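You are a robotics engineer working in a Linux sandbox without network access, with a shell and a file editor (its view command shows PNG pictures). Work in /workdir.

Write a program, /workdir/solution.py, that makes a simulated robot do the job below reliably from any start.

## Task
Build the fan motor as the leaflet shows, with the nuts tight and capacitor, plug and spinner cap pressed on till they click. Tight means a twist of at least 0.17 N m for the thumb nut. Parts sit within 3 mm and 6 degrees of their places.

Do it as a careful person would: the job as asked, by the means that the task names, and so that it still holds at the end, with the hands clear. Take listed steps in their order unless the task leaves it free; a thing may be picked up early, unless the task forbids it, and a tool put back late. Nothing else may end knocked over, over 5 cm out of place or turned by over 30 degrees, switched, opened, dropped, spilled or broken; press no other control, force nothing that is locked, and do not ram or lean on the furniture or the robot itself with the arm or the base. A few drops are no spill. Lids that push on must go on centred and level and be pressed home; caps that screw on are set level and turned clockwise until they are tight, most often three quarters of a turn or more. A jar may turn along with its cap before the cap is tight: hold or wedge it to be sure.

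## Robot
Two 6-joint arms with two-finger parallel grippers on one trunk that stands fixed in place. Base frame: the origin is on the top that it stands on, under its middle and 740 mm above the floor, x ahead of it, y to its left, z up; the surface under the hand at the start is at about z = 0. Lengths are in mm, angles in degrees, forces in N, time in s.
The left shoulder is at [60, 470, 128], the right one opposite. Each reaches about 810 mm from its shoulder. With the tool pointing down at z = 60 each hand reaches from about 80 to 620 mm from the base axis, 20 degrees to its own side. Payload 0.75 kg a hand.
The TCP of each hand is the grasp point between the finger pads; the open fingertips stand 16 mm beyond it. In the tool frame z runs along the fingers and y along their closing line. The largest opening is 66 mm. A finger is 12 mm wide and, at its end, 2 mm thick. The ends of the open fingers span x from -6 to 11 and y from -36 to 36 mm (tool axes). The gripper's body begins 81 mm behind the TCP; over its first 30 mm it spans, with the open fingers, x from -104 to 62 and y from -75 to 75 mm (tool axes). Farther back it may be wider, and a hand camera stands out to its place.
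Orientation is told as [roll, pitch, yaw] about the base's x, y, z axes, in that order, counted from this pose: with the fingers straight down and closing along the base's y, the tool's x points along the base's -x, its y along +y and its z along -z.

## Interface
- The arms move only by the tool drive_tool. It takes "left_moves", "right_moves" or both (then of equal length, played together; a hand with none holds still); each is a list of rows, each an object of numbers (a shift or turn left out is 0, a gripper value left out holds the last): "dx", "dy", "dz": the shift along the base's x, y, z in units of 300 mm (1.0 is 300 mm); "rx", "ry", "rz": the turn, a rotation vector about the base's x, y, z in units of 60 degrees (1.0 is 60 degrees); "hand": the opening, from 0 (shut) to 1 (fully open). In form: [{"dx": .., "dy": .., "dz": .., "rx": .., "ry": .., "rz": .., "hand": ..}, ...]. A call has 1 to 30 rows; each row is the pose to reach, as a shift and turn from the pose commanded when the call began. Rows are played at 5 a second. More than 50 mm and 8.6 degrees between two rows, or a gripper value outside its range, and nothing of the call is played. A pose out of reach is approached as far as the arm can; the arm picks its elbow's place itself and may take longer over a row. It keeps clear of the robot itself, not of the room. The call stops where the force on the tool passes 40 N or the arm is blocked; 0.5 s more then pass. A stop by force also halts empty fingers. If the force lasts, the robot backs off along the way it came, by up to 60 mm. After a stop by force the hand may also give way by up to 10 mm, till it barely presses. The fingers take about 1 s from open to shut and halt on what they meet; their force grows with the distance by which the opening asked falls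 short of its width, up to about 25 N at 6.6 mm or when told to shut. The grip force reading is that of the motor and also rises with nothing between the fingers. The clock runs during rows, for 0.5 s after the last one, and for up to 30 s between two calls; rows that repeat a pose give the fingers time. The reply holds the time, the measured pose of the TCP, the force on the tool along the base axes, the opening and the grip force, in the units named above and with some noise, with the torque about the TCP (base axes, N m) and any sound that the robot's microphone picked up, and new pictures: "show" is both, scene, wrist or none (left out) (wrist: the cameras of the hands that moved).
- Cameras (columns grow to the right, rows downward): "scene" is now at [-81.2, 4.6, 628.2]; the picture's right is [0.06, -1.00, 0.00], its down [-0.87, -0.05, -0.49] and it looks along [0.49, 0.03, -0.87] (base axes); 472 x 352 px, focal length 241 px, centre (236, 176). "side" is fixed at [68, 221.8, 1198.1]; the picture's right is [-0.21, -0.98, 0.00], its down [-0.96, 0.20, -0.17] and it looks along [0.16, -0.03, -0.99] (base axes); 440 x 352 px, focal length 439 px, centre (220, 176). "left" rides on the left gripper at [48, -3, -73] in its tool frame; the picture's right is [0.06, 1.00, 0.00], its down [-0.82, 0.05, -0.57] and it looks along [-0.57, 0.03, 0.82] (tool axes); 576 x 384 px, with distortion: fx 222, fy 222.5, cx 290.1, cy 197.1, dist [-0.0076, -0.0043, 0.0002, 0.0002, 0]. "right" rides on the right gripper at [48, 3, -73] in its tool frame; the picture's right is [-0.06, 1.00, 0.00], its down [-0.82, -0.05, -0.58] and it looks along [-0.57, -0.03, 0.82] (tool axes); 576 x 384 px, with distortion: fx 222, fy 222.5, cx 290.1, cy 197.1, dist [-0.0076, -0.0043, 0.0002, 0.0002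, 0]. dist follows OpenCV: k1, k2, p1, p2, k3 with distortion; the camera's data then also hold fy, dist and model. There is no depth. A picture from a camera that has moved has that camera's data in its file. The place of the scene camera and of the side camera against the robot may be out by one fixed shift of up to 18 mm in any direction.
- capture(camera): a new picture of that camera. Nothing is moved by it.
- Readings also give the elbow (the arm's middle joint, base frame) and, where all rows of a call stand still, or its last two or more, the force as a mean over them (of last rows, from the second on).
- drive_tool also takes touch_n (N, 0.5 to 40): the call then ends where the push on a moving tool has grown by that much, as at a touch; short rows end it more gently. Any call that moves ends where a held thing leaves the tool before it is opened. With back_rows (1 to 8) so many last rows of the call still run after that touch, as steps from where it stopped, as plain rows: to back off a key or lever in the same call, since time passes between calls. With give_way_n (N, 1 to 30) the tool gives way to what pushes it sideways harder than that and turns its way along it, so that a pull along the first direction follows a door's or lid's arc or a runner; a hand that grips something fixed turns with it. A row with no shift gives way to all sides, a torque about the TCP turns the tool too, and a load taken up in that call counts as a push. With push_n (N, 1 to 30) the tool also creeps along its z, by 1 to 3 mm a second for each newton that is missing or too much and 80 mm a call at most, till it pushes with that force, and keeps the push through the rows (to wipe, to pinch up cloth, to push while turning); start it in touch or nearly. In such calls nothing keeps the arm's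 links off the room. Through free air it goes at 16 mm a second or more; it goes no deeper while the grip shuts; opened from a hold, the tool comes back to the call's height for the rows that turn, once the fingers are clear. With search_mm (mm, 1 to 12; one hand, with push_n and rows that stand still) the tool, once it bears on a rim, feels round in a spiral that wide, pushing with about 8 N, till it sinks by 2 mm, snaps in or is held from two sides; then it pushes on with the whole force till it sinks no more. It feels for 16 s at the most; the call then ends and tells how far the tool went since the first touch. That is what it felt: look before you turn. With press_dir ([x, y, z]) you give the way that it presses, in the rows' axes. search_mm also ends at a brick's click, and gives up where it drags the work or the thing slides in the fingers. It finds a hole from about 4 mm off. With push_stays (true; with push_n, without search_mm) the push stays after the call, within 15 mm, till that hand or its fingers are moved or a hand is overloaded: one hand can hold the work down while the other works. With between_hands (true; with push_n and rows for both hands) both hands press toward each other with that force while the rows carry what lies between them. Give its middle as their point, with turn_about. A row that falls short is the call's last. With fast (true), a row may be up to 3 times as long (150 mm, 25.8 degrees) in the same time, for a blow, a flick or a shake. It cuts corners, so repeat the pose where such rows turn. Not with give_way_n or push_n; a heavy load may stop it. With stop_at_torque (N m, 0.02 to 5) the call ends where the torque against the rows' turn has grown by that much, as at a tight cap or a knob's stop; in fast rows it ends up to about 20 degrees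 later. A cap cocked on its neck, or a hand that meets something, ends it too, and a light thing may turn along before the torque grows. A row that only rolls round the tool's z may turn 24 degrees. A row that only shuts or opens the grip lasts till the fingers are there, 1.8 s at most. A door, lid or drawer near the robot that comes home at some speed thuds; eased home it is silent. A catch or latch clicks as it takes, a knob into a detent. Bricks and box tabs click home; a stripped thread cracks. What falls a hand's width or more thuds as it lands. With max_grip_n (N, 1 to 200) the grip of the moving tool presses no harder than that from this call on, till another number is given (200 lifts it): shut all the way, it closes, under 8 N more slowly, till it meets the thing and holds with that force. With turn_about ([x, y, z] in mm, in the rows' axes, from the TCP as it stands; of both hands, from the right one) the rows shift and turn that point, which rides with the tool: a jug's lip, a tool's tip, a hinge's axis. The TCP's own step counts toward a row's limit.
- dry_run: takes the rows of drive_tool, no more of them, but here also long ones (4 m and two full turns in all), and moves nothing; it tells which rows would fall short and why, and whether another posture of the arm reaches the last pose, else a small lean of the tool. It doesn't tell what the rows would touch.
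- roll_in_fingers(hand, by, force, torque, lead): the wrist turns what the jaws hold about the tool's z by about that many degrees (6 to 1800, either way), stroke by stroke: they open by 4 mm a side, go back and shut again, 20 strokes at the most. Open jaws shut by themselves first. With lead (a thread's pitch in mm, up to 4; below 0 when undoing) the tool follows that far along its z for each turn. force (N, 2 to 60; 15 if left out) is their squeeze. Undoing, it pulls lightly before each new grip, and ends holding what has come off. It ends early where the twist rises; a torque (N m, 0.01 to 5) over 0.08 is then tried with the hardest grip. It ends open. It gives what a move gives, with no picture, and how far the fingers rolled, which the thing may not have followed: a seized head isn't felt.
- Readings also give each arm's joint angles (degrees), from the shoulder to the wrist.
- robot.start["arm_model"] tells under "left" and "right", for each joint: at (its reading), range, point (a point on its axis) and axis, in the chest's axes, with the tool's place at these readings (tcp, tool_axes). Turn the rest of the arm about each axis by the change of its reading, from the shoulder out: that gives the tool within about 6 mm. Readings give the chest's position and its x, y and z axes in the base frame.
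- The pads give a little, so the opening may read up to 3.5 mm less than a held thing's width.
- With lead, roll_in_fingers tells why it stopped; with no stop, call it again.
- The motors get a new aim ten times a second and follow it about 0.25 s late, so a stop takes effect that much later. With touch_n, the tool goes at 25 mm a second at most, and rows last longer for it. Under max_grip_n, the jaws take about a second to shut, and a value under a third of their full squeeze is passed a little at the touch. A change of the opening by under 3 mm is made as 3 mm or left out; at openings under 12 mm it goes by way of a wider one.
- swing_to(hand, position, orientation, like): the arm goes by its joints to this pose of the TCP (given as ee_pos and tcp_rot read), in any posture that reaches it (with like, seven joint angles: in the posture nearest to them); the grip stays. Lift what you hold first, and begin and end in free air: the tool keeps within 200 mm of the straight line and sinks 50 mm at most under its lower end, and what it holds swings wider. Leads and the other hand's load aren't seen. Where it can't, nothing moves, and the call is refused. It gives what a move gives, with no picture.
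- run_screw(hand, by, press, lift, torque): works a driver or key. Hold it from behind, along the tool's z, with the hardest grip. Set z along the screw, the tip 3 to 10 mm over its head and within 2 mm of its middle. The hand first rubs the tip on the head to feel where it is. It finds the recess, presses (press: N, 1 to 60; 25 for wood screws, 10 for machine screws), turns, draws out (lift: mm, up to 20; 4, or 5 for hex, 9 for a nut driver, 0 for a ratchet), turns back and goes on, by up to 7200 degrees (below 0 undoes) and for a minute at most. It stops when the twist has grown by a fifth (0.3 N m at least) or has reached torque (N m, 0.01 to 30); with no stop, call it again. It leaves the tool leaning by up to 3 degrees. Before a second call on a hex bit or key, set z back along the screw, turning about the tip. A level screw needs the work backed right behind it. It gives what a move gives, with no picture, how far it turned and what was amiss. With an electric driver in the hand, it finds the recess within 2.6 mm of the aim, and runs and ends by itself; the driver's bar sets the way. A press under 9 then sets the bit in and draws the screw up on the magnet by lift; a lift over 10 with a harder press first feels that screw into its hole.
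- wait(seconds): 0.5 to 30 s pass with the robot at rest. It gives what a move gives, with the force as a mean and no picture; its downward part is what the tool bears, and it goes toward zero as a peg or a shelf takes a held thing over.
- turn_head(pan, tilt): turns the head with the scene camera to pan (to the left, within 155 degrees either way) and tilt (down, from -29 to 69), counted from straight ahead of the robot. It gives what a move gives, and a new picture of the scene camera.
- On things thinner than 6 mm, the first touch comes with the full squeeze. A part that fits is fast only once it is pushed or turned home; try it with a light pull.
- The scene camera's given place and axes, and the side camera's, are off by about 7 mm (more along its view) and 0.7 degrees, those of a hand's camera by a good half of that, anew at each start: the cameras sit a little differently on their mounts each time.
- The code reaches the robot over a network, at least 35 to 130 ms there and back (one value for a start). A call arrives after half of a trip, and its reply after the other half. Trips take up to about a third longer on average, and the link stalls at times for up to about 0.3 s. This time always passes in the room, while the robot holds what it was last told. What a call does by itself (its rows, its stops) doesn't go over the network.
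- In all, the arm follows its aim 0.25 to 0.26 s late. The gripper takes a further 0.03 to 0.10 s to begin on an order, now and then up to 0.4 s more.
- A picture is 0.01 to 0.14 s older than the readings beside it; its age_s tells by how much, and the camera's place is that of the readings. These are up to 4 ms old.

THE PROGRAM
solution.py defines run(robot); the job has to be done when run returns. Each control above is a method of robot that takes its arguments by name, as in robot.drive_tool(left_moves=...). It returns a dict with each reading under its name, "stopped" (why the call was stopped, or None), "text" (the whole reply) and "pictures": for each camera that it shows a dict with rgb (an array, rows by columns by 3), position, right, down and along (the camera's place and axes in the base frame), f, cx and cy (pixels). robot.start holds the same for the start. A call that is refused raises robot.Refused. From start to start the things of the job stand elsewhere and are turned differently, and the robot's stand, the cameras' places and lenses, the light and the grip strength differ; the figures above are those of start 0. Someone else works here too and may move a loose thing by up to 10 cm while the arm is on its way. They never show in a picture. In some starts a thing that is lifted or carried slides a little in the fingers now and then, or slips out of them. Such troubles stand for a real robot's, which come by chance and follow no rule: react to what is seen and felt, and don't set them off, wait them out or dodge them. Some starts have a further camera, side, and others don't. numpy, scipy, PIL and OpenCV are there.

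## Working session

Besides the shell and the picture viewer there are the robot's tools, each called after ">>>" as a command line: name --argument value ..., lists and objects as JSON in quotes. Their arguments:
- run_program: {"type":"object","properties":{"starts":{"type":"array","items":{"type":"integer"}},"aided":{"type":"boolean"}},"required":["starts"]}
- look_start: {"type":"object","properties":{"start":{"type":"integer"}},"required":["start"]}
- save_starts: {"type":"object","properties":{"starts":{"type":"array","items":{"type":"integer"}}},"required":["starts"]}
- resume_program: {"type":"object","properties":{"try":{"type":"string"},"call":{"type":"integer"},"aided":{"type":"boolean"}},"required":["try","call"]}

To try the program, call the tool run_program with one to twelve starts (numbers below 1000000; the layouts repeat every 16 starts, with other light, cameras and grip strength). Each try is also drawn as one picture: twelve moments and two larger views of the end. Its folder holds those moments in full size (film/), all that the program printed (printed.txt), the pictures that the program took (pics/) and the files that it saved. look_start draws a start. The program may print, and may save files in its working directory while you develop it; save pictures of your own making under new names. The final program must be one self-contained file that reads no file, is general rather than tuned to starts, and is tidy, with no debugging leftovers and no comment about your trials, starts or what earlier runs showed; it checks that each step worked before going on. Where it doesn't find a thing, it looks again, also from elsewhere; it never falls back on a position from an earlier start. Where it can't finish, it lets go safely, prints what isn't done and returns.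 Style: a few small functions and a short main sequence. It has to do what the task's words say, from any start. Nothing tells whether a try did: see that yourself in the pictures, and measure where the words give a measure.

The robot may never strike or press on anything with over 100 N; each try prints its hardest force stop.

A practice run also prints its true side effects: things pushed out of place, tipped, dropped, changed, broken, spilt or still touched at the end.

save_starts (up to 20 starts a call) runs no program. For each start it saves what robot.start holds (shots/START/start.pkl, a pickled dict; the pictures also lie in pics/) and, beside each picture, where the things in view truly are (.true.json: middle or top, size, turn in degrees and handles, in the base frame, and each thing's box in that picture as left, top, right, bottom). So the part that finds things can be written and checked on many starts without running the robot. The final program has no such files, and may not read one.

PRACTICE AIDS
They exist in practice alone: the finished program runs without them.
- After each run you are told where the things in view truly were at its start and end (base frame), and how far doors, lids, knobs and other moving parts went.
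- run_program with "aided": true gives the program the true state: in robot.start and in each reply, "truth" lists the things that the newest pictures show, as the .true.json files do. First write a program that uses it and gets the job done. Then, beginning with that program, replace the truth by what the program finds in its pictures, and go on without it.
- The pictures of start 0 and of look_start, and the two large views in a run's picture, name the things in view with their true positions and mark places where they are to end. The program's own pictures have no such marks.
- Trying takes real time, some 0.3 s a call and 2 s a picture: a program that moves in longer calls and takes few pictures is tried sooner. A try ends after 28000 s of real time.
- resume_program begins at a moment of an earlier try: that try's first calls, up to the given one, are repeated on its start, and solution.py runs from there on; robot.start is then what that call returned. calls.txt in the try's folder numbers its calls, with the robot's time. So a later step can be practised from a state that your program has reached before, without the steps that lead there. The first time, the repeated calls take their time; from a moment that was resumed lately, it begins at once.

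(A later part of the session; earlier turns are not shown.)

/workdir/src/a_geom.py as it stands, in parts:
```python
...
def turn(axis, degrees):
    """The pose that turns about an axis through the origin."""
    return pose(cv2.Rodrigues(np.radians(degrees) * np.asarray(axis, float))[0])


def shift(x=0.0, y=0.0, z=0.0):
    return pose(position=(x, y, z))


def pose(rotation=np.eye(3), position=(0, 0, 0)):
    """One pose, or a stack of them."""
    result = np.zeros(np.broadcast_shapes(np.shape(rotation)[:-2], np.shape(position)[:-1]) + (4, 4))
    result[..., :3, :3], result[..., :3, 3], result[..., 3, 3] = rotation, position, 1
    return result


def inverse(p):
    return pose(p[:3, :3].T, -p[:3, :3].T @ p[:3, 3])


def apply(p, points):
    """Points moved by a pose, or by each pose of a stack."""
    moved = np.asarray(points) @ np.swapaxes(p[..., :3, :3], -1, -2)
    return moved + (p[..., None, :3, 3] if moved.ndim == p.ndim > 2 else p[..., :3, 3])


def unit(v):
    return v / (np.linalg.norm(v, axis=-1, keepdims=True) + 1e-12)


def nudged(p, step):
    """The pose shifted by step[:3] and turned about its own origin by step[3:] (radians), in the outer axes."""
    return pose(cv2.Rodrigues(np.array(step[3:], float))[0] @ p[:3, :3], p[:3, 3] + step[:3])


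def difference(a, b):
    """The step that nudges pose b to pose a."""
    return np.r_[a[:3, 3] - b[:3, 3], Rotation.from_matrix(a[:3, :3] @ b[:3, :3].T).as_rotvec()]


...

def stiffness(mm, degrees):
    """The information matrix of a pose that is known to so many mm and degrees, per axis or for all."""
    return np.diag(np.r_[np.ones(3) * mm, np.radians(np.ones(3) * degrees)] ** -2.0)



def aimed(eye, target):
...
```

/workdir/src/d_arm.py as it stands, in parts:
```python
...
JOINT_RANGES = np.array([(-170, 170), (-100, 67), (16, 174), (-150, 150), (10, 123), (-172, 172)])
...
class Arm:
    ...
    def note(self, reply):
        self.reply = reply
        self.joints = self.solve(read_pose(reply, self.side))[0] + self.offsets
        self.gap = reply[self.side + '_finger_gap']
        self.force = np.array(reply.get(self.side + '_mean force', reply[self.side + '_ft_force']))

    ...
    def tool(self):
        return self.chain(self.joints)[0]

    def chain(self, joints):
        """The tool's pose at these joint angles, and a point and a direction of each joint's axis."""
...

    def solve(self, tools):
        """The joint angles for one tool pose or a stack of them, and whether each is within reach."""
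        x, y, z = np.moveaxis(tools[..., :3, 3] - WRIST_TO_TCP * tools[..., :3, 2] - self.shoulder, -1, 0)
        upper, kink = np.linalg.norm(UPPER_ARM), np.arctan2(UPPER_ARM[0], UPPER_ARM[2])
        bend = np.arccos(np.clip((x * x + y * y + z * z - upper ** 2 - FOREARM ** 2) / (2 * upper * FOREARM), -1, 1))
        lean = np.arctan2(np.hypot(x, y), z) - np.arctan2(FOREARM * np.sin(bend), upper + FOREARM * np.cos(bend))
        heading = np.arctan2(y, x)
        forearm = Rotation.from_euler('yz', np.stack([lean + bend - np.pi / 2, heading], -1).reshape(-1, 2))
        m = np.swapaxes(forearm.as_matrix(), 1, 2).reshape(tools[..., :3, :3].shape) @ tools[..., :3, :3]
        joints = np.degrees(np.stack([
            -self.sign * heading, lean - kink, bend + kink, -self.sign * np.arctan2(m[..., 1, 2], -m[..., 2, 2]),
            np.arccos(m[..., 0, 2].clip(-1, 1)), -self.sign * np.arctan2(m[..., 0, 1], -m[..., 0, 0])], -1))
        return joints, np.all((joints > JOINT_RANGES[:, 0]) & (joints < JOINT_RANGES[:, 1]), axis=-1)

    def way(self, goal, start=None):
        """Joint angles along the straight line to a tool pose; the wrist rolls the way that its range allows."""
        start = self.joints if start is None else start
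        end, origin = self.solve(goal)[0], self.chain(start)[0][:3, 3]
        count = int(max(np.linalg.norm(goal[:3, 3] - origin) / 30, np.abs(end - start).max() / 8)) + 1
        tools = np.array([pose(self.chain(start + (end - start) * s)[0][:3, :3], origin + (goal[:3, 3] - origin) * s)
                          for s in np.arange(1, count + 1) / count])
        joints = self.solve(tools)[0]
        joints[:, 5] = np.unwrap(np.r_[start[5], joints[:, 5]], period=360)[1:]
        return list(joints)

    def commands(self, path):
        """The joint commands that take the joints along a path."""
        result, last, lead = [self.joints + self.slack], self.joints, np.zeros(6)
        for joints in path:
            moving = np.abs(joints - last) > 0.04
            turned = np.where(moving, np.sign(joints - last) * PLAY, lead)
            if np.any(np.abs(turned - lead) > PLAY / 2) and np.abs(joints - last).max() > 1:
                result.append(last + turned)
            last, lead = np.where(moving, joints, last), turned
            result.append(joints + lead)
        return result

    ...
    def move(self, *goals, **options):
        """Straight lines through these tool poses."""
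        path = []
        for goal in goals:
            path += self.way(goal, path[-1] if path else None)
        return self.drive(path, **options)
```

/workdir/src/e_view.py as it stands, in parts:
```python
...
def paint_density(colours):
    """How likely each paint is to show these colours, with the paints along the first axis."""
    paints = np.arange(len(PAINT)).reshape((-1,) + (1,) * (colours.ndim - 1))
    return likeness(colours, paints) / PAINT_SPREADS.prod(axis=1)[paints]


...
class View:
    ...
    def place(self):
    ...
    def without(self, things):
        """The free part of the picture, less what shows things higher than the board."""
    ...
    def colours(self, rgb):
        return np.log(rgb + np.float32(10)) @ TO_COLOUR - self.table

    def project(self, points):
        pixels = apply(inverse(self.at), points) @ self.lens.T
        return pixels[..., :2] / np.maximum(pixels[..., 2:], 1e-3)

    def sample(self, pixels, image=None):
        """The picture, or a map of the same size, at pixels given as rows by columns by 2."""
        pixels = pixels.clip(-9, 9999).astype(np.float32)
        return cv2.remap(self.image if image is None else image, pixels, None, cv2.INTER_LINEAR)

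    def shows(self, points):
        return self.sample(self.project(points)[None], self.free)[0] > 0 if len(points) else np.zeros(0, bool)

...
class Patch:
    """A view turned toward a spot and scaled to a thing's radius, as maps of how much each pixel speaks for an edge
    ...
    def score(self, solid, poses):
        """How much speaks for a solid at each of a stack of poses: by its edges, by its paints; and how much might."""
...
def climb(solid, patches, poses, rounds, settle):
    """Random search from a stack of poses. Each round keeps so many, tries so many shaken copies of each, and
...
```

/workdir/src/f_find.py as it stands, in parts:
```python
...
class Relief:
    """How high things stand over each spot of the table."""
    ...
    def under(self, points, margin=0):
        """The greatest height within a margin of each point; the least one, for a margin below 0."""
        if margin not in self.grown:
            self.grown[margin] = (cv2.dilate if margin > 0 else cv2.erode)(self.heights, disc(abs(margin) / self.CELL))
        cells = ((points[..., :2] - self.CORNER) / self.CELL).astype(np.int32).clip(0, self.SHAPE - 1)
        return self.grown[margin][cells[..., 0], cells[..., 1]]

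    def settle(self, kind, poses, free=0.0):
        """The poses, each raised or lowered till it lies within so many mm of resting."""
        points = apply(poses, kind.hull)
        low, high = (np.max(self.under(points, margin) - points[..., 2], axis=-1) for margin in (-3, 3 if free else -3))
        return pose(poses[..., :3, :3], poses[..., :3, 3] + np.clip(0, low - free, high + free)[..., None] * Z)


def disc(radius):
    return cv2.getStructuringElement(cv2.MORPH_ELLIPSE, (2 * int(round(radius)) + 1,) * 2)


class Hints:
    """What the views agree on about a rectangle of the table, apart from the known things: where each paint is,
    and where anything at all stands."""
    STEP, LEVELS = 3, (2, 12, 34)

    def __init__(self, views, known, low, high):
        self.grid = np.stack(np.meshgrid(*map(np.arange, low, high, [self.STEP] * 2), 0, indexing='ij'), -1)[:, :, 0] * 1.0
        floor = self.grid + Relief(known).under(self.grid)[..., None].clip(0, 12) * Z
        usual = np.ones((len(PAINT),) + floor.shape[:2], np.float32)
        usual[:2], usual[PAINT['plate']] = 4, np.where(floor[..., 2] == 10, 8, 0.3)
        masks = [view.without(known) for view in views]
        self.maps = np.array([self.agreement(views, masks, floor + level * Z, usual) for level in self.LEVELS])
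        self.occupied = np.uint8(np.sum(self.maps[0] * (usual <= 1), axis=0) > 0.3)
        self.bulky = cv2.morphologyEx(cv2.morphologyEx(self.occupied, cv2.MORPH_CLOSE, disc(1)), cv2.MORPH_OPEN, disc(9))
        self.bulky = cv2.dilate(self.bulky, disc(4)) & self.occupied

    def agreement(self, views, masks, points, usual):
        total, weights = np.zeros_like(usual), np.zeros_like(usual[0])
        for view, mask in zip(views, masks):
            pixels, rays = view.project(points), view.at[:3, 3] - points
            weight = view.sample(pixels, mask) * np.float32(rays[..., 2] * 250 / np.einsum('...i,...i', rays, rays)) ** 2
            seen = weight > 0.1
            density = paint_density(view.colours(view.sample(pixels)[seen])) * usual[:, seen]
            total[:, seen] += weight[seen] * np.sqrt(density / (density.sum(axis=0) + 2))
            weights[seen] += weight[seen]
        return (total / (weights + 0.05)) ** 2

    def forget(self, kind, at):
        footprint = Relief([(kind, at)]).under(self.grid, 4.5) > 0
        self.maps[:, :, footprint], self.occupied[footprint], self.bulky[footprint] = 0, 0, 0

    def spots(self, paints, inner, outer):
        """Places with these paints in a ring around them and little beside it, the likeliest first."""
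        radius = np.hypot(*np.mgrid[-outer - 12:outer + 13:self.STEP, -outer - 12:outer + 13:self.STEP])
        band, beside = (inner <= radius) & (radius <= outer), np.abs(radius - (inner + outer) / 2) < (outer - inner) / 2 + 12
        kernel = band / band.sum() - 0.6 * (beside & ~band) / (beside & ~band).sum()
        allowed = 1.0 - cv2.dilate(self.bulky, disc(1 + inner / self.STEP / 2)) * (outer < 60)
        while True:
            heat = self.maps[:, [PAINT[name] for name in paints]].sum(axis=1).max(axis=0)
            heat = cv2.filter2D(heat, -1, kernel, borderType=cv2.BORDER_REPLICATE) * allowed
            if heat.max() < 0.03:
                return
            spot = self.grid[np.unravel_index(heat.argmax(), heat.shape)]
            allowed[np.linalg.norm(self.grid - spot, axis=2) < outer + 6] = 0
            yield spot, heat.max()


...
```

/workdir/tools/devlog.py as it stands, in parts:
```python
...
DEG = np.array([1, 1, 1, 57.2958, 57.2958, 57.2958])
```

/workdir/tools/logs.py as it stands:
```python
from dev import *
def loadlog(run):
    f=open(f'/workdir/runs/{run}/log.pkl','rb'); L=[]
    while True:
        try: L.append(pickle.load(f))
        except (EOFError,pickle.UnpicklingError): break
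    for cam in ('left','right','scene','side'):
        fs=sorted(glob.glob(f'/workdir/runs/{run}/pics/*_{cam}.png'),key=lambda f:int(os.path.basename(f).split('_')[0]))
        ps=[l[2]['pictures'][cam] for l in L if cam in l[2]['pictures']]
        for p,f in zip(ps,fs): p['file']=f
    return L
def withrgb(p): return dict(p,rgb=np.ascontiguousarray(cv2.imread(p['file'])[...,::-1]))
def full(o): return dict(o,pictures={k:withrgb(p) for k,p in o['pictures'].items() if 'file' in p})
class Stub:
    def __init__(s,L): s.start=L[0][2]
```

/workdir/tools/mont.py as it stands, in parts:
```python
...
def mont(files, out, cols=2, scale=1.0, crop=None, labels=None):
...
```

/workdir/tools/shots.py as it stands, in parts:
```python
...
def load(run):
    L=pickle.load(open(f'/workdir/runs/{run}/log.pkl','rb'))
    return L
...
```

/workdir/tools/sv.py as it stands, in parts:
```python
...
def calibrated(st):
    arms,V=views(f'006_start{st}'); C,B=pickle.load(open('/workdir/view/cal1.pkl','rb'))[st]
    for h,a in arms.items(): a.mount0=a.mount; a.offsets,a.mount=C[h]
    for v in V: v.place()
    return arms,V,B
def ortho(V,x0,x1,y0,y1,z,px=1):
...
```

View /workdir/view/m.png

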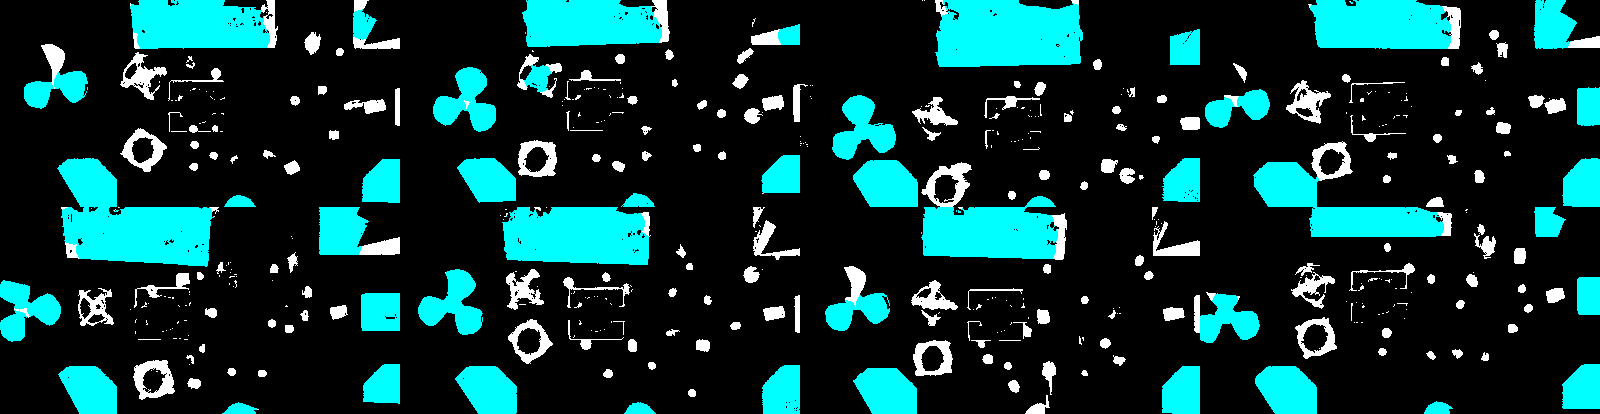

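```bash
cd /workdir; cp -r src src_old1; python3 - <<'E'
import re
p='src/a_geom.py'; s=open(p).read()
s=s.replace('''def stiffness(mm, degrees):
    """The information matrix of a pose that is known to so many mm and degrees, per axis or for all."""
    return np.diag(np.r_[np.ones(3) * mm, np.radians(np.ones(3) * degrees)] ** -2.0)


''','''def stiffness(mm, degrees, axes=np.eye(4)):
    """The information matrix of a pose that is known to so many mm and degrees, along each of these axes or all."""
    both = np.kron(np.eye(2), axes[:3, :3])
    return both * np.r_[np.ones(3) * mm, np.radians(np.ones(3) * degrees)] ** -2.0 @ both.T

''')
open(p,'w').write(s)

p='src/d_arm.py'; s=open(p).read()
a=s.index('    def way(self'); b=s.index('    def commands(')
s=s[:a]+'''    def line(self, goal, joints):
        """Joint angles along the straight line to a tool pose, from where these joint angles put the tool."""
        start = self.chain(joints)[0]
        step = difference(goal, start)
        count = int(max(np.linalg.norm(step[:3]) / 20, np.degrees(np.linalg.norm(step[3:])) / 8)) + 1
        path = self.solve(np.array([nudged(start, step * n / count) for n in range(1, count + 1)]))[0]
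        return list(np.unwrap(np.r_[[joints], path], period=360, axis=0)[1:])

'''+s[b:]
s=s.replace("path += self.way(goal, path[-1] if path else None)","path += self.line(goal, path[-1] if path else self.joints)")
s=s.replace('''    def solve(self, tools):
        """The joint angles for one tool pose or a stack of them, and whether each is within reach."""''','''    def solve(self, tools):
        """The joint angles for one tool pose or a stack of them, and how many degrees of range each has to spare."""''')
s=s.replace("return joints, np.all((joints > JOINT_RANGES[:, 0]) & (joints < JOINT_RANGES[:, 1]), axis=-1)","return joints, np.minimum(joints - JOINT_RANGES[:, 0], JOINT_RANGES[:, 1] - joints).min(axis=-1)")
open(p,'w').write(s)
E
python3 - <<'E'
import pickle,json
s=pickle.load(open('/workdir/shots/0/start.pkl','rb'))
print(s['arm_model']['left']['range'],s['arm_model']['left']['at'])
E
cat exp/e4.py; grep -n "stopped\|STOP" runs/005_start0/dev.txt | head; sed -n 1,60p runs/005_start0/dev.txt | cut -c1-220
```

```text
[[-175.0, 175.0], [-104.0, 70.0], [0.0, 0.0], [2.0, 178.0], [-175.0, 175.0], [-105.0, 126.0], [-175.0, 175.0]] [52.72, 23.74, 0.0, 50.9, 0.04, 106.07, 52.57]
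def hand_pose(p, yaw=0, tilt=0): return shift(*p) @ turn(Z, yaw) @ turn(Y, -tilt) @ FINGERS_DOWN
def run(robot):
    r = Logged(robot); L, R = Arm(r, 'left'), Arm(r, 'right'); rng = np.random.default_rng(1)
    def err(a, g, tag): log(r.n, tag, 't', a.reply['time_s'], 'err', difference(a.tool, g) * DEG, 'dq', a.joints - a.solve(g)[0], 'slack', a.slack, 'F', a.force, a.reply['stopped'])
    for a, p, yaw in ((R, [250, -350, 250], 30), (L, [280, 130, 200], -50), (L, [280, 200, 230], 60)):
        o = r.swing_to(hand=a.side, position=p, orientation=[0, 0, yaw]); a.note(o); a.slack = (a.solve(hand_pose(p, yaw))[0] - a.joints); err(a, hand_pose(p, yaw), 'swing'); log(o['text'][:150])
        a.slack = a.slack.clip(-PLAY, PLAY)
    # precision
    home = np.array([290, 130, 170.])
    for k in range(24):
        size = (30, 8, 2)[k % 3]
        g = hand_pose(home + rng.uniform(-1, 1, 3) * size, -50) if k % 3 == 0 else nudged(g, np.r_[rng.uniform(-1, 1, 3) * size, 0, 0, 0])
        L.move(g, hold=k % 2); err(L, g, f'move{size}')
        if k % 4 == 0:
            L.note(r.wait(seconds=2)); err(L, g, ' wait')
        if k % 4 == 1:
            L.move(g); err(L, g, ' again')
        if k % 4 >= 2:
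            for it in range(2):
                T, P, A = L.chain(L.joints); J = np.cross(A, T[:3, 3] - P).T[:2, 3:5]
                q = L.joints.copy(); q[3:5] += np.degrees(np.linalg.solve(J, (g - T)[:2, 3])); L.drive([q]); err(L, g, ' wrist')
            q = L.joints.copy(); q[1] += 0.4; L.drive([q]); err(L, g, ' shoulder')
    for k in range(3):
        g = hand_pose(home + [10 * k, 0, 50], -50); L.move(g); err(L, g, 'above')
        for d in (20, 10, 5, 5, 5, 5):
            g = shift(z=-d) @ g; L.move(g, speed=(230, 60, 25)[k]); err(L, g, f' down{d}')
    # push on the table
    things = np.array([t['centre'][:2] for t in robot.start.get('truth', []) if 'centre' in t] + [[300, 130]]) if 'truth' in robot.start else np.array([[300, 130]])
    spots = np.array([(x, y) for x in range(230, 440, 10) for y in range(330, 470, 10)]); s = spots[np.linalg.norm(spots[:, None] - things, axis=2).min(1).argmax()]; log('spot', s)
    L.move(hand_pose([*s, 200], -90), hand_pose([*s, 45], -90), opening=0, show='wrist'); g = hand_pose([*s, -5], -90)
    for tn in (2, 5):
        L.move(g, touch_n=tn); err(L, g, f'touch{tn}'); log(L.reply['text'][:200])
        o = r.drive_tool(left_moves=[{}] * 3); L.note(o); err(L, g, ' still')
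        for k in range(3):
            L.note(r.drive_tool(left_moves=[{'dz': 2 / 300}] * 3)); err(L, g, ' up2')
        L.slack = L.slack.clip(-PLAY, PLAY); L.move(hand_pose([*s, 45], -90)); err(L, hand_pose([*s, 45], -90), ' back')
    for z in list(range(30, -8, -3)):
        g = hand_pose([*s, z], -90); L.move(g, pressing=True, hold=2, show='wrist' if z in (24, 6, -6) else 'none'); err(L, g, f'press{z}')
    for d in ([3, 0, 0], [3, 0, 0], [3, 0, 0], [0, 3, 0], [0, 3, 0], [0, 3, 0]):
        L.note(r.drive_tool(left_moves=[dict(dx=d[0] / 300, dy=d[1] / 300)] * 3)); err(L, g, f' side{d}')
    L.move(hand_pose([*s, 30], -90)); err(L, hand_pose([*s, 30], -90), ' back')
    for pn in (3, 10, 25):
        L.note(r.drive_tool(left_moves=[{}] * 10, push_n=pn)); err(L, g, f'push{pn}'); log(L.reply['text'][:200])
        L.note(r.wait(seconds=1)); err(L, g, ' wait')
    L.slack = np.zeros(6); L.move(hand_pose([*s, 30], -90)); err(L, hand_pose([*s, 30], -90), ' back')
    L.move(hand_pose([*s, 30], -90)); err(L, hand_pose([*s, 30], -90), ' back')
    L.note(r.drive_tool(left_moves=[{}] * 3, push_n=10, search_mm=3)); err(L, g, 'search'); log(L.reply['text'][:300])
    L.move(hand_pose([*s, 220], -90), opening=66)
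    # hand shape
    c = [250, 60, 200]
    L.move(hand_pose(c, -90)); R.move(hand_pose([250, -90, 190], 90, 50))
    for yaw, gap in ((-90, 66), (-90, 20), (-45, 20), (0, 20), (0, 66), (45, 20), (90, 20), (-180, 20)):
        L.move(hand_pose(c, yaw), opening=gap, hold=3); r.capture(camera='right'); log('SHOT', r.n, yaw, gap)
    L.move(hand_pose([250, 120, 150], -180)); r.capture(camera='right'); log('SHOT', r.n)
    L.move(hand_pose([250, 120, 150], -90)); r.capture(camera='right'); log('SHOT', r.n)
115:99 touch2 t 114.8 err [-2.   0.4 21.3 -0.7  0.6  0.2] dq [-0.86 -4.77 -1.6   1.04  6.94 -1.41] slack [ 0.25  0.95  0.45 -0.25 -0.27  0.25] F [-1.  -0.9  9.8] stopped in row 4 (left hand): the force on the tool changed by as much as was asked; the commanded pose now lies on the row's line, as far along as the tool got
129:105 touch5 t 123.6 err [ 6.2 -0.2 21.3  0.2 -1.9 -0.3] dq [ 0.27 -4.82 -1.53 -0.45  4.46  0.29] slack [-0.02  0.95  0.45  0.2  -0.27 -0.04] F [-1.6 -1.2  9.2] stopped in row 3 (left hand): the force on the tool changed by as much as was asked; the commanded pose now lies on the row's line, as far along as the tool got
152:120 press3 t 143.7 err [ 5.9 -1.  13.4 -0.1 -1.9  0.3] dq [ 0.22 -3.04 -0.93 -0.03  2.06  0.54] slack [-0.25  0.95  0.45 -0.22 -0.27 -0.25] F [-12.17  -3.05  34.27] stopped in row 4 (left hand): the force on the tool passed its limit at 48 N (the readings are from after the stop); the commanded pose is now the measured one
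153:121 press0 t 145.3 err [ 6.7  -0.8  16.4  -0.29 -2.3   0.61] dq [-0.03 -3.84 -1.02  0.24  2.55  0.4 ] slack [-0.22  0.95  0.45 -0.24 -0.27 -0.25] F [-10.98  -0.99  39.45] stopped in row 4 (left hand): the force on the tool passed its limit at 48 N (the readings are from after the stop); the commanded pose is now the measured one
154:122 press-3 t 146.5 err [ 5.8  -1.5  19.6  -0.39 -2.2   0.61] dq [ 0.09 -4.69 -1.15  0.39  3.62  0.41] slack [-0.09  0.95  0.45 -0.25 -0.27 -0.25] F [-10.94  -1.21  39.95] stopped in row 4 (left hand): the force on the tool passed its limit at 51 N (the readings are from after the stop); the commanded pose is now the measured one
155:123 press-6 t 147.8 err [ 6.7  -1.2  22.6  -0.58 -2.6   0.91] dq [-0.19 -5.51 -1.24  0.65  4.12  0.24] slack [-0.06  0.95  0.45 -0.25 -0.27 -0.25] F [5.4 1.  4.2] stopped in row 3 (left hand): the force on the tool passed its limit at 51 N (the readings are from after the stop); the commanded pose is now the measured one
1 swing t 1.7 err [ 1.9   1.9  -3.5  -0.7   1.21 -0.2 ] dq [ 0.09  1.37 -0.36  0.06  0.39  0.3 ] slack [-0.09 -1.37  0.36 -0.06 -0.39 -0.3 ] F [4.  1.9 2. ] None
time_s: 1.7
left_ee_pos: [339.7, 102.8, 258.8]
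left_tcp_rot: [0.7, 0.5, -0.1]
left_ft_force: [-2.9, 3.1, -3.8]
left_wrist_torque: [-0.12, -0.1, -0.01]
2 swing t 3.1 err [  1.9   -1.3  -14.6    1.87   1.19   0.59] dq [-0.12  2.13 -0.09 -0.01  0.18  0.47] slack [ 0.12 -2.13  0.09  0.01 -0.18 -0.47] F [ 2.9 -4.5  1. ] None
time_s: 3.1
left_ee_pos: [281.9, 128.7, 185.4]
left_tcp_rot: [0.3, 2.2, -49.4]
left_ft_force: [2.9, -4.5, 1.0]
left_wrist_torque: [0.08, 0.05, 0.02]
l
3 swing t 5.2 err [  1.8   -3.2  -11.     1.19   1.04  -0.39] dq [ 0.07  1.77  0.04  0.06 -0.22 -0.32] slack [-0.07 -1.77 -0.04 -0.06  0.22  0.32] F [ 2.5 -3.3  1. ] None
time_s: 5.2
left_ee_pos: [281.8, 196.8, 219.0]
left_tcp_rot: [1.5, -0.5, 59.6]
left_ft_force: [2.5, -3.3, 1.0]
left_wrist_torque: [0.0, -0.01, -0.01]

4 move30 t 9.1 err [-1.41  2.17 -3.95  1.06  1.54  0.01] dq [-0.33  0.83 -0.32  0.62  1.26 -0.47] slack [ 0.25  0.12  0.45 -0.25 -0.27  0.22] F [ 0.1 -0.3  1.2] None
5  wait t 11.7 err [-2.11  2.27 -5.15  1.21  1.67 -0.19] dq [-0.26  0.93 -0.2   0.62  1.25 -0.6 ] slack [ 0.25  0.12  0.45 -0.25 -0.27  0.22] F [ 0.61 -0.46  1.61] None
6 move8 t 12.8 err [ 0.91  0.18 -5.22  0.4   0.46 -0.1 ] dq [-0.19  0.69  0.09  0.13 -0.19 -0.32] slack [-0.06  0.26 -0.45 -0.25 -0.08  0.25] F [-1.8  3.4  0.3] None
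7  again t 13.6 err [ 0.91 -0.52 -4.42  0.59  0.23 -0.2 ] dq [ 0.03  0.76 -0.17 -0.17  0.01 -0.14] slack [ 0.22 -0.95 -0.28 -0.08  0.26  0.25] F [-0.3  0.  -3.1] None
8 move2 t 14.4 err [ 1.7  -1.25  1.78 -0.22 -0.05  0.2 ] dq [-0.13  0.17 -0.57  0.09  0.2   0.05] slack [-0.12 -0.95  0.12  0.16  0.07 -0.05] F [ 0.1 -0.7 -1.8] None
9  wrist t 15.2 err [ 0.2  -0.15  2.18  0.04  0.42  0.2 ] dq [-0.17  0.14 -0.61  0.32  0.76 -0.04] slack [0.04 0.03 0.04 0.19 0.27 0.09] F [-0.7  2.  -2.2] None
10  wrist t 16.0 err [ 0.1  -0.05  2.48  0.04  0.42  0.2 ] dq [-0.17  0.1  -0.62  0.32  0.8  -0.03] slack [-0.    0.04  0.01  0.02  0.27 -0.  ] F [ 0.2 -0.3 -1.9] None
11  shoulder t 16.8 err [0.3  0.05 2.28 0.11 0.49 0.2 ] dq [-0.2   0.18 -0.69  0.33  0.89 -0.07] slack [ 0.03  0.95  0.07 -0.   -0.09  0.03] F [-1.5  1.8 -0.2] None
12 move30 t 18.3 err [ 0.65  0.99  0.61  0.13 -0.15 -0.3 ] dq [-0.06 -0.09  0.   -0.2   0.12 -0.32] slack [ 0.25 -0.86  0.45 -0.05  0.15  0.25] F [ 3.9 -3.3  0. ] None
13  wrist t 19.1 err [-0.05 -0.61  0.51 -0.28  0.02 -0.1 ] dq [-0.03 -0.07 -0.01  0.17 -0.15 -0.16] slack [-0.02 -0.02  0.01  0.19 -0.15 -0.16] F [ 0.8 -1.7  0. ] None
14  wrist t 19.9 err [ 0.55 -0.31  0.61 -0.17 -0.27 -0.2 ] dq [ 0.03 -0.1   0.01 -0.14 -0.19 -0.15] slack [-0.06  0.03 -0.02 -0.04  0.27 -0.01] F [-0.2 -0.3 -1.4] None
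15  shoulder t 20.7 err [ 0.55  0.29 -1.29  0.28 -0.03 -0.2 ] dq [-0.    0.19 -0.   -0.17  0.03 -0.18] slack [ 0.03  0.95  0.01  0.03 -0.23  0.03] F [-1.4  2.  -0.2] None
16 move8 t 21.7 err [ 0.97 -0.43 -0.04  0.21 -0.09  0.2 ] dq [ 0.01  0.25 -0.31 -0.19  0.19  0.24] slack [-0.01 -0.95  0.45  0.25 -0.27  0.01] F [ 2.1 -3.9  2.1] None
17  wait t 24.3 err [ 0.17  0.17 -0.54  0.21 -0.09  0.3 ] dq [ 0.06  0.09 -0.01 -0.19  0.05  0.39] slack [-0.01 -0.95  0.45  0.25 -0.27  0.01] F [ 2.64 -3.74  0.74] None
18 move2 t 25.3 err [-0.74 -2.86 -0.05 -0.42  0.04 -0.2 ] dq [ 0.19  0.16 -0.2   0.26 -0.31 -0.06] slack [ 0.06  0.79 -0.25 -0.01  0.04 -0.19] F [-1.9  3.1 -2.4] None
19  again t 26.1 err [-0.54 -0.26 -0.65 -0.   -0.    0.4 ] dq [ 0.09  0.01  0.11  0.   -0.12  0.49] slack [-0.25 -0.95  0.34 -0.25  0.27 -0.24] F [ 2.  -4.5  0. ] None
20 move30 t 27.3 err [-0.31  2.26 -0.52  0.23  0.19  0.5 ] dq [-0.15 -0.2   0.37  0.05  0.12  0.35] slack [ 0.25  0.95 -0.45 -0.05  0.15 -0.1 ] F [-0.7  4.  -1.5] None
21  wrist t 28.1 err [-0.61 -0.34 -0.02 -0.19  0.23  0.5 ] dq [-0.05 -0.04  0.06  0.3  -0.07  0.43] slack [-0.1  -0.16  0.32  0.25 -0.27 -0.08] F [-1.9  2.4 -0.2] None
22  wrist t 28.9 err [ 0.29 -0.84  1.28 -0.42  0.04  0.5 ] dq [-0.09 -0.09 -0.12  0.25 -0.13  0.38] slack [ 0.05  0.05  0.18 -0.25  0.06  0.04] F [-1.2  3.2 -0.8] None
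23  shoulder t 29.7 err [ 1.69 -2.04 -2.62 -0.06  0.08  0.5 ] dq [-0.1   0.55 -0.26  0.1  -0.31  0.39] slack [ 0.01  0.72  0.13  0.15  0.17 -0.  ] F [-2.3  1.4 -0.1] None
24 move8 t 30.9 err [ 2.91 -4.5   0.49 -0.11 -0.49  0.1 ] dq [ 0.14  0.81 -1.21 -0.36  0.06  0.27] slack [ 0.11 -0.95  0.45  0.11  0.21 -0.02] F [ 0.2  0.  -2.5] None
25  wrist t 31.9 err [ 0.61 -1.1   2.59  0.79  0.14  0.1 ] dq [ 0.14  0.74 -1.51 -0.28  1.53  0.25] slack [0.01 0.07 0.3  0.23 0.27 0.02] F [-0.2  1.9 -2.1] None
26  wrist t 32.7 err [ 0.11 -0.6   3.19  0.95  0.27  0.1 ] dq [ 0.15  0.73 -1.61 -0.24  1.84  0.25] slack [-0.01  0.01  0.11 -0.04  0.27 -0.01] F [-1.1  0.3 -2. ] None
27  shoulder t 33.5 err [ 0.41 -0.7   3.39  1.01  0.2   0.1 ] dq [ 0.17  0.79 -1.73 -0.34  1.91  0.28] slack [-0.02  0.95  0.12  0.1  -0.08 -0.02] F [-0.5  1.   0.5] None
28 move2 t 34.5 err [ 1.26 -0.4   2.02 -0.42  0.04  0.1 ] dq [-0.24 -0.07 -0.29  0.25  0.02 -0.16] slack [-0.01 -0.88  0.45  0.   -0.27 -0.09] F [ 1.4 -4.5  1.3] None
29  wait t 37.1 err [ 1.16 -0.    2.02 -0.42  0.04  0.1 ] dq [-0.26 -0.14 -0.19  0.25 -0.01 -0.18] slack [-0.01 -0.88  0.45  0.   -0.27 -0.09] F [ 1.8  -2.97  0.46] None
30 move30 t 38.3 err [ 1.09 -0.24  0.    0.21 -0.09 -0.1 ] dq [-0.02  0.24 -0.34 -0.18  0.23 -0.12] slack [ 0.02  0.71 -0.11 -0.07  0.04 -0.13] F [-2.7  3.8 -1.7] None
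31  again t 39.1 err [ 0.99 -0.74 -0.4  -0.01 -0.14  0.4 ] dq [-0.01  0.17 -0.17 -0.12 -0.09  0.4 ] slack [ 0.01 -0.95  0.45  0.25 -0.18 -0.15] F [ 2.9 -2.5  2.1] None
32 move8 t 40.1 err [-1.17 -0.29 -0.97 -0.35  0.1   0.1 ] dq [ 0.03 -0.24  0.53  0.26 -0.53  0.12] slack [ 0.22  0.95 -0.45 -0.01  0.27 -0.12] F [-1.9  4.2 -2.2] None
33  wrist t 41.1 err [ 0.33 -0.79  1.03 -0.38 -0.32  0.1 ] dq [ 0.05 -0.18  0.06 -0.08 -0.37  0.16] slack [-0.02 -0.06  0.45 -0.24 -0.27 -0.03] F [ 1.2 -0.5  1.8] None
34  wrist t 41.9 err [ 0.03 -0.19  0.73 -0.23 -0.19  0.1 ] dq [ 0.03 -0.18  0.11 -0.05 -0.23  0.13] slack [ 0.02 -0.   -0.05 -0.07  0.27  0.02] F [-1.7  2.5 -1.9] None
35  shoulder t 42.8 err [ 0.23 -1.19 -3.27  0.29  0.12  0.1 ] dq [ 0.08  0.47 -0.05 -0.05 -0.11  0.18] slack [-0.04  0.7   0.16 -0.   -0.12 -0.04] F [-2.2  4.  -1.2] None
36 move2 t 43.8 err [ 1.22 -1.64  0.86  0.17  0.27  0.2 ] dq [-0.1   0.62 -1.04  0.15  0.71  0.1 ] slack [-0.15 -0.95  0.45  0.1  -0.27 -0.25] F [-0.5 -0.6 -2.3] None
37  wrist t 44.6 err [ 0.22 -0.74  1.36  0.47  0.53  0.2 ] dq [-0.07  0.63 -1.16  0.21  1.2   0.13] slack [-0.02 -0.02  0.12  0.24  0.27 -0.02] F [-1.   0.9 -1.2] None
38  wrist t 45.4 err [ 0.02 -0.24  3.46  0.61  0.52  0.2 ] dq [-0.05  0.6  -1.52  0.13  1.7   0.15] slack [-0.03  0.03  0.36 -0.22 -0.02 -0.03] F [-1.7  2.4 -2.3] None
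39  shoulder t 46.2 err [ 0.52 -0.34  3.06  0.75  0.5   0.2 ] dq [-0.06  0.76 -1.66  0.05  1.81  0.14] slack [ 0.01  0.95  0.14  0.08 -0.1   0.01] F [-2.1  4.6 -1.6] None
40 move30 t 47.6 err [ 0.62  1.08  3.34 -0.31 -0.26  0.1 ] dq [-0.13 -0.48 -0.01 -0.06  0.09 -0.02] slack [-0.12 -0.47  0.45 -0.19 -0.27 -0.23] F [ 3.5 -3.6  0.3] None
41  wait t 50.2 err [-0.08  2.58  3.24 -0.31 -0.26  0.1 ] dq [-0.15 -0.78  0.41 -0.06 -0.02 -0.04] slack [-0.12 -0.47  0.45 -0.19 -0.27 -0.23] F [ 2.23 -4.04  0.95] None
42 move8 t 51.2 err [-1.27  0.12  0.7   0.23  0.19 -0.  ] dq [ 0.13  0.03 -0.18  0.05  0.44  0.12] slack [ 0.12 -0.95  0.45  0.2  -0.17  0.13] F [ 0.8 -1.7 -1.3] None
43  again t 52.0 err [ 0.03  0.12  0.6   0.06 -0.08 -0.  ] dq [ 0.04 -0.02 -0.08 -0.1   0.13  0.05] slack [-0.25  0.02  0.45 -0.15 -0.27 -0.25] F [ 0.9 -3.1  1. ] None
```

```bash
cd /workdir; python3 - <<'E'
p='src/f_find.py'; s=open(p).read()
a=s.index('class Hints:')
s=s[:a]+'''class Hints:
    """What the views agree on about a rectangle of the table, apart from the known things: where each paint is,
    and where anything at all stands."""
    LEVELS = (2, 12, 34)

    def __init__(self, views, known, low, high, step=3):
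        self.step = step
        self.grid = np.stack(np.meshgrid(*map(np.arange, low, high, [step] * 2), 0, indexing='ij'), -1)[:, :, 0] * 1.0
        ground = Relief(known)
        floor = self.grid + ground.under(self.grid)[..., None].clip(0, 12) * Z
        usual = np.ones((len(PAINT),) + floor.shape[:2], np.float32)
        usual[:2], usual[PAINT['plate']] = 4, np.where(ground.under(self.grid, 3) == 10, 8, 0.3 if known else 4)
        masks = [view.without(known) for view in views]
        self.maps = np.array([self.agreement(views, masks, floor + level * Z, usual) for level in self.LEVELS])
        self.occupied = np.uint8(np.sum(self.maps[0] * (usual <= 1), axis=0) > 0.3)

    def agreement(self, views, masks, points, usual):
        total, weights = np.zeros_like(usual), np.zeros_like(usual[0])
        for view, mask in zip(views, masks):
            pixels, rays = view.project(points), view.at[:3, 3] - points
            weight = view.sample(pixels, mask) * np.float32(rays[..., 2] * 250 / np.einsum('...i,...i', rays, rays)) ** 2
            seen = weight > 0.05
            density = paint_density(view.colours(view.sample(pixels)[seen])) * usual[:, seen]
            total[:, seen] += weight[seen] * np.sqrt(density / (density.sum(axis=0) + 2))
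            weights[seen] += weight[seen]
        return (total / (weights + 0.05)) ** 2

    def forget(self, kind, at):
        footprint = Relief([(kind, at)]).under(self.grid, 4.5) > 0
        self.maps[:, :, footprint], self.occupied[footprint] = 0, 0

    def blobs(self):
        """Where something stands that is more than a speck, where it is large, and the bulk of what is large."""
        some = cv2.morphologyEx(cv2.morphologyEx(self.occupied, cv2.MORPH_OPEN, disc(1)), cv2.MORPH_CLOSE, disc(2))
        _, labels, stats, _ = cv2.connectedComponentsWithStats(some)
        large = some * (stats[labels, cv2.CC_STAT_AREA] * self.step ** 2 > 4000)
        return some, large, cv2.morphologyEx(large, cv2.MORPH_OPEN, disc(24 / self.step))

    def heights(self):
        """A guess at the height of unknown things, as for a Relief: a large one may be a leaflet on its stand."""
        some, large, _ = self.blobs()
        inward = cv2.distanceTransform(cv2.morphologyEx(large, cv2.MORPH_CLOSE, disc(5)), cv2.DIST_L2, 3) * self.step
        beside_arm = np.hypot(self.grid[..., 0], np.abs(self.grid[..., 1]) - 470) < 240
        heights = np.maximum(some * 40.0, (inward > 0) * (70 + 5 * inward).clip(0, np.where(beside_arm, 130, 330)))
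        scale, corner = self.step / Relief.CELL, (self.grid[0, 0, :2] - Relief.CORNER) / Relief.CELL - 0.5
        return cv2.warpAffine(np.float32(heights), np.c_[scale * np.eye(2), corner[::-1]], tuple(Relief.SHAPE[::-1]),
                              flags=cv2.INTER_NEAREST)

    def spots(self, paints, inner, outer):
        """Places with these paints in a ring around them and little beside it, the likeliest first."""
        span = np.arange(-(outer // self.step) - 4, outer // self.step + 5) * self.step
        radius = np.hypot(span, span[:, None])
        band, beside = (inner <= radius) & (radius <= outer), np.abs(radius - (inner + outer) / 2) < (outer - inner) / 2 + 12
        kernel = band / band.sum() - 0.6 * (beside & ~band) / (beside & ~band).sum()
        _, large, bulk = self.blobs()
        allowed = 1 - (0.8 * cv2.dilate(large, disc(2)) + 0.2 * bulk) * (outer < 30)
        while True:
            heat = self.maps[:, [PAINT[name] for name in paints]].sum(axis=1).max(axis=0)
            heat = cv2.filter2D(heat, -1, kernel, borderType=cv2.BORDER_REPLICATE) * allowed
            if heat.max() < 0.03:
                return
            spot = self.grid[np.unravel_index(heat.argmax(), heat.shape)]
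            allowed[np.linalg.norm(self.grid - spot, axis=2) < outer + 6] = 0
            yield spot


def best_views(views, spot, radius, count):
    """The views that show a spot largest and freest, from differing directions; the best comes last."""
    around = spot + radius * 0.7 * DIRECTIONS[::7]
    rays = np.array([view.at[:3, 3] - spot for view in views])
    merit = np.array([view.shows(around).mean() for view in views]) ** 2 / np.linalg.norm(rays, axis=1)
    chosen, least = [], max(merit.max() / 5, 1e-4)
    while len(chosen) < count and merit.max() > least:
        chosen.append(merit.argmax())
        merit *= (np.linalg.norm(unit(rays) - unit(rays[chosen[-1]]), axis=1) / 0.4).clip(0, 1)
    return [views[index] for index in chosen[::-1]]


class Part:
    """A thing that was found: its kind, its pose, how well it fits the pictures, and how much of them it explains."""

    def __init__(self, kind, at, quality=0.0, evidence=0.0):
        self.kind, self.at, self.quality, self.evidence = kind, at, quality, evidence

    @property
    def middle(self):
        return apply(self.at, self.kind.middle)


def posed(kind, views, patches, spot, ground, known, leaning):
    """The pose near a spot in which a kind of thing best explains the views, either at rest or leaning."""
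    count, size = 4000 // min(len(kind.alike), 4), kind.radius
    yaws = Rotation.from_rotvec(RANDOM.uniform(0, 2 * np.pi, (count, 1)) * Z).as_matrix()
    rotations = (Rotation.random(count, RANDOM).as_matrix() if leaning else
                 yaws @ np.array(kind.rests)[RANDOM.integers(len(kind.rests), size=count), :3, :3])
    middles = spot + RANDOM.normal(size=(count, 3)) * (size / 5 + 1) * [1, 1, 0]
    rounds = [(keep, copies, size * mm, degrees * np.array([leaning, leaning, 1])) for keep, copies, mm, degrees in
              ((50, 14, 0.1, 10), (20, 20, 0.06, 6), (8, 24, 0.035, 3.5), (3, 24, 0.02, 2))]
    poses = climb(kind, patches, ground.settle(kind, pose(rotations, middles - rotations @ kind.middle)), rounds,
                  lambda tried: ground.settle(kind, tried, 1.5))
    fitted = fit(kind, views, poses[0], stiffness((4, 4, 2), (8, 8, 8) if leaning else (1, 1, 8)), known, (2, 1.5, 1.2, 1))
    edges, paints, possible = sum(patch.score(kind, fitted.at[None])[0] for patch in patches)
    DBG.append((kind.name, leaning, fitted.share, edges / (possible + 100), paints / (possible + 100), possible))
    quality = fitted.share + (edges + paints) / (possible + 100) - 0.04 * leaning
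    return Part(kind, fitted.at, quality, (edges + paints) * fitted.share * (0.9 if leaning else 1))


def recognise(kinds, views, spot, ground, known):
    """The likeliest of these kinds of thing near a spot."""
    radius = max(kind.radius for kind in kinds)
    centre = spot * [1, 1, 0] + (ground.under(spot, -3) + min(radius * 0.6, kinds[0].middle[2])) * Z
    views = best_views(views, centre, radius, 3)
    if not views:
        return Part(kinds[0], pose(position=spot))
    patches = [Patch(view, centre, radius + 4, known) for view in views]
    parts = sorted((posed(kind, views, patches, spot, ground, known, False) for kind in kinds), key=lambda part: -part.evidence)
    uneven = ground.under(parts[0].middle, 24) - ground.under(parts[0].middle, -24) > 2
    if radius < 40 and (uneven or parts[0].quality < 0.7):
        parts += [posed(part.kind, views, patches, spot, ground, known, True) for part in parts[:3] if part.quality > 0.2]
    return max(parts, key=lambda part: part.evidence)


def find_fixed(kind, views, spots):
    """The pose of the base or the board, which stand flat near one of these spots."""
    fits, grid = [], np.linspace(-0.4, 0.4, 11) * kind.radius
    for spot in itertools.islice(spots, 3):
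        near = best_views(views, spot, kind.radius, 2)
        poses = np.array([shift(*spot) @ shift(x, y) for x in grid for y in grid])[:, None] @ BEARING.alike[:ROUND]
        best = climb(kind, [Patch(view, spot + kind.middle, 1.1 * kind.radius) for view in near], poses.reshape(-1, 4, 4),
                     [(40, 20, (5, 5, 0), (0, 0, 5)), (10, 40, (3, 3, 1), (1, 1, 2)), (4, 60, 1.5, 1)], lambda tried: tried)
        fits += [fit(kind, near[-1:], best[0] @ half, stiffness(10, 4), spreads=WIDE) for half in QUARTERS[::2]]
    return max(fits, key=lambda fitted: fitted.share)


WIDE = (5, 4, 3, 2.5, 2, 1.5, 1.2, 1, 0.8, 0.8)
DBG = []
'''
open(p,'w').write(s)
E
cat > src/g_calibrate.py <<'E'


# ---------------------------------------------------------------- calibration

class Unfinished(Exception):
    """The job can't go on; the message says why."""


def twist(points, axes, at):
    """How a pose at a place moves for a turn about each of these axes."""
    return np.r_[np.cross(axes, at - points).T, axes.T]


class Calibration:
    """Finds the base and the board, and with them the offsets of the arms' joints and their cameras' true mounts."""
    PRIOR = np.r_[np.tile(np.r_[np.radians([1, 0.7, 0.7, 2, 2, 2]), 3, 3, 3, np.radians([0.3] * 3)], 2), 50, 50, 1, 50, 50, 1]

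    def __init__(self, arms, views):
        self.arms, self.mounts = arms, [arm.mount for arm in arms]
        self.values, self.first, self.places, self.sightings = np.zeros(30), {}, {}, []
        for kind, paints, radius, side in ((BASE, ('plate', 'grey'), 75, arms[:1]), (BOARD, ('wood',), 117, arms)):
            own = [view for view in views if view.arm in side]
            hints = Hints(own, list(self.places.items()), (100, -50 if kind is BASE else -400), (480, 420), 6)
            found = find_fixed(kind, own, hints.spots(paints, 0, radius))
            if found.share < 0.25:
                raise Unfinished(f'the {kind.name} was not found')
            yaw = np.degrees(np.arctan2(found.at[1, 0], found.at[0, 0]))
            self.first[kind] = self.places[kind] = shift(*found.at[:2, 3]) @ turn(Z, yaw)
            for arm in arms:
                self.sight(kind, [view for view in views if view.arm is arm])
            for view in views:
                view.place()

    def sight(self, kind, views):
        """Fits a fixed thing in each view that shows enough of it, the best view first."""
        def shown(view):
            return view.shows(apply(self.places[kind], kind.points)).mean()
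        count = 0
        for view in sorted(views, key=lambda view: -shown(view) / np.linalg.norm((view.at - self.places[kind])[:3, 3])):
            view.place()
            at = self.places[kind]
            if shown(view) < 0.4:
                continue
            if count < 2:
                poses = np.array([shift(x, y) @ at for x in range(-24, 25, 6) for y in range(-24, 25, 6)])
                at = climb(kind, [Patch(view, apply(at, kind.middle), kind.radius)], poses,
                           [(10, 30, 3, 2), (4, 60, 1.5, 1)], lambda tried: tried)[0]
            fitted = fit(kind, [view], at, stiffness(10, 3), spreads=WIDE)
            if fitted.share > 0.3:
                count += 1
                self.add(view, kind, fitted)

    def add(self, view, kind, fitted):
        far = max(np.linalg.norm((view.at - fitted.at)[:3, 3]) / 300, 1) ** 2
        spread = np.linalg.inv(fitted.information + stiffness(50, 20)) + np.linalg.inv(stiffness(0.4 * far, 0.15 * far))
        self.sightings.append((view.arm, view.read, kind, inverse(view.at) @ fitted.at, np.linalg.inv(spread)))
        for tolerance in (300, 20):
            self.adjust(tolerance)

    def adjust(self, tolerance):
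        """One step toward the values that explain all sightings; those off by more than the tolerance count less."""
        matrix, vector = np.diag(self.PRIOR ** -2), -self.values / self.PRIOR ** 2
        for arm, read, kind, seen, weight in self.sightings:
            tool, points, axes = arm.chain(read + arm.offsets)
            camera, own, thing = tool @ arm.mount, 12 * self.arms.index(arm), 24 + 3 * (kind is BOARD)
            off, at, slopes = difference(self.places[kind], camera @ seen), (camera @ seen)[:3, 3], np.zeros((6, 30))
            slopes[:, own:own + 6], slopes[:3, own + 6:own + 9] = twist(points, axes, at), tool[:3, :3]
            slopes[:, own + 9:own + 12] = twist(camera[:3, 3], tool[:3, :3].T, at)
            slopes[[0, 1, 5], range(thing, thing + 3)] = -1
            weighted = slopes.T @ weight / (1 + off @ weight @ off / tolerance)
            matrix, vector = matrix + weighted @ slopes, vector + weighted @ off
        self.values += np.linalg.solve(matrix, vector)
        for arm, mount, values in zip(self.arms, self.mounts, self.values[:24].reshape(2, 12)):
            arm.offsets, arm.mount = np.degrees(values[:6]), nudged(mount, values[6:])
            arm.note(arm.reply)
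        for (kind, first), (x, y, yaw) in zip(self.first.items(), self.values[24:].reshape(2, 3)):
            self.places[kind] = nudged(first, np.array([x, y, 0, 0, 0, yaw]))
E
cat > tools/tcal.py <<'E'
from sv import *
old=pickle.load(open('/workdir/view/cal1.pkl','rb'))
for st in map(int,sys.argv[1:]):
    arms,V=views(f'006_start{st}'); V=[v for v in V if v.gap>60]; t=time.time(); C=Calibration([arms['left'],arms['right']],V)
    print(st,round(time.time()-t,1),len(C.sightings),'base',(difference(C.places[BASE],old[st][1][0])*DEG)[[0,1,5]],'board',(difference(C.places[BOARD],old[st][1][1])*DEG)[[0,1,5]],'dq',*[arms[h].offsets-old[st][0][h][0] for h in arms])
E
python3 tools/tcal.py 0 1 2 4 & python3 tools/tcal.py 5 6 7 8; wait
```

```text
0 4.9 27 base [0.79 0.46 0.08] board [0.24 0.3  0.08] dq [-0.17 -0.01 -0.04  0.04  0.03 -0.05] [-0.    0.16 -0.26 -0.01  0.09 -0.04]
1 4.3 26 base [0.2  0.31 0.03] board [0.84 0.35 0.13] dq [-0.06  0.01  0.03  0.02 -0.03 -0.01] [ 0.08  0.13 -0.15 -0.09  0.03  0.05]
2 4.4 28 base [0.62 0.78 0.09] board [ 1.07 -0.33  0.02] dq [-0.21  0.07 -0.07  0.07  0.12 -0.08] [ 0.08  0.01 -0.06 -0.13 -0.05  0.03]
4 3.9 28 base [0.11 0.18 0.04] board [ 0.37  0.01 -0.  ] dq [-0.03 -0.1   0.09 -0.   -0.07  0.03] [ 0.08  0.19 -0.32 -0.1   0.21  0.04]Traceback (most recent call last):
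  File "/workdir/tools/tcal.py", line 4, in <module>
    arms,V=views(f'006_start{st}'); V=[v for v in V if v.gap>60]; t=time.time(); C=Calibration([arms['left'],arms['right']],V)
                                                                                   ~~~~~~~~~~~^^^^^^^^^^^^^^^^^^^^^^^^^^^^^^^^
  File "/workdir/src/g_calibrate.py", line 26, in __init__
    raise Unfinished(f'the {kind.name} was not found')
dev.Unfinished: the board was not found
```

```bash
cd /workdir; python3 tools/tcal.py 6 7 8 & cat > tools/t4.py <<'E'
from sv import *
ims=[]
for st in (5,0,7):
    arms,V,(B,P)=calibrated(st); V=[v for v in V if v.gap>60]; known=[(BASE,B)]
    H=Hints(V,known,(100,-400),(480,420),6); print(P[:2,3],[s[:2] for s in itertools.islice(H.spots(('wood',),0,117),4)])
    ims+=[cv2.resize(np.uint8(H.maps[1,[1,0,2]].transpose(1,2,0).clip(0,1)*255)[::-1,::-1],None,fx=4,fy=4),ortho(V,100,480,-400,420,12,1.5)]
mont(ims,'view/m.png',2,1)
E
python3 tools/t4.py; wait
```

```text
[319.28 -36.28] [array([298., -70.]), array([ 100., -274.]), array([304.,  56.]), array([226., 398.])]
[ 318.86 -137.21] [array([ 274., -166.]), array([334., -58.]), array([ 364., -250.]), array([ 100., -268.])]
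[ 316.44 -135.19] [array([ 370., -112.]), array([ 238., -118.]), array([ 112., -142.]), array([ 340., -232.])]
6 5.3 26 base [0.56 0.42 0.06] board [0.64 0.53 0.11] dq [-0.12 -0.1   0.01  0.03  0.03 -0.05] [ 0.01  0.15 -0.18 -0.04  0.03 -0.08]
7 4.2 25 base [0.51 0.48 0.07] board [0.27 0.31 0.15] dq [-0.07 -0.09  0.04 -0.05 -0.    0.02] [-0.03  0.14 -0.19  0.03  0.04 -0.06]
8 4.8 30 base [-0.09  0.15  0.01] board [-0.16 -0.06  0.03] dq [-0.03 -0.07  0.06  0.04 -0.   -0.03] [ 0.06  0.07  0.01 -0.02 -0.05  0.07]
```

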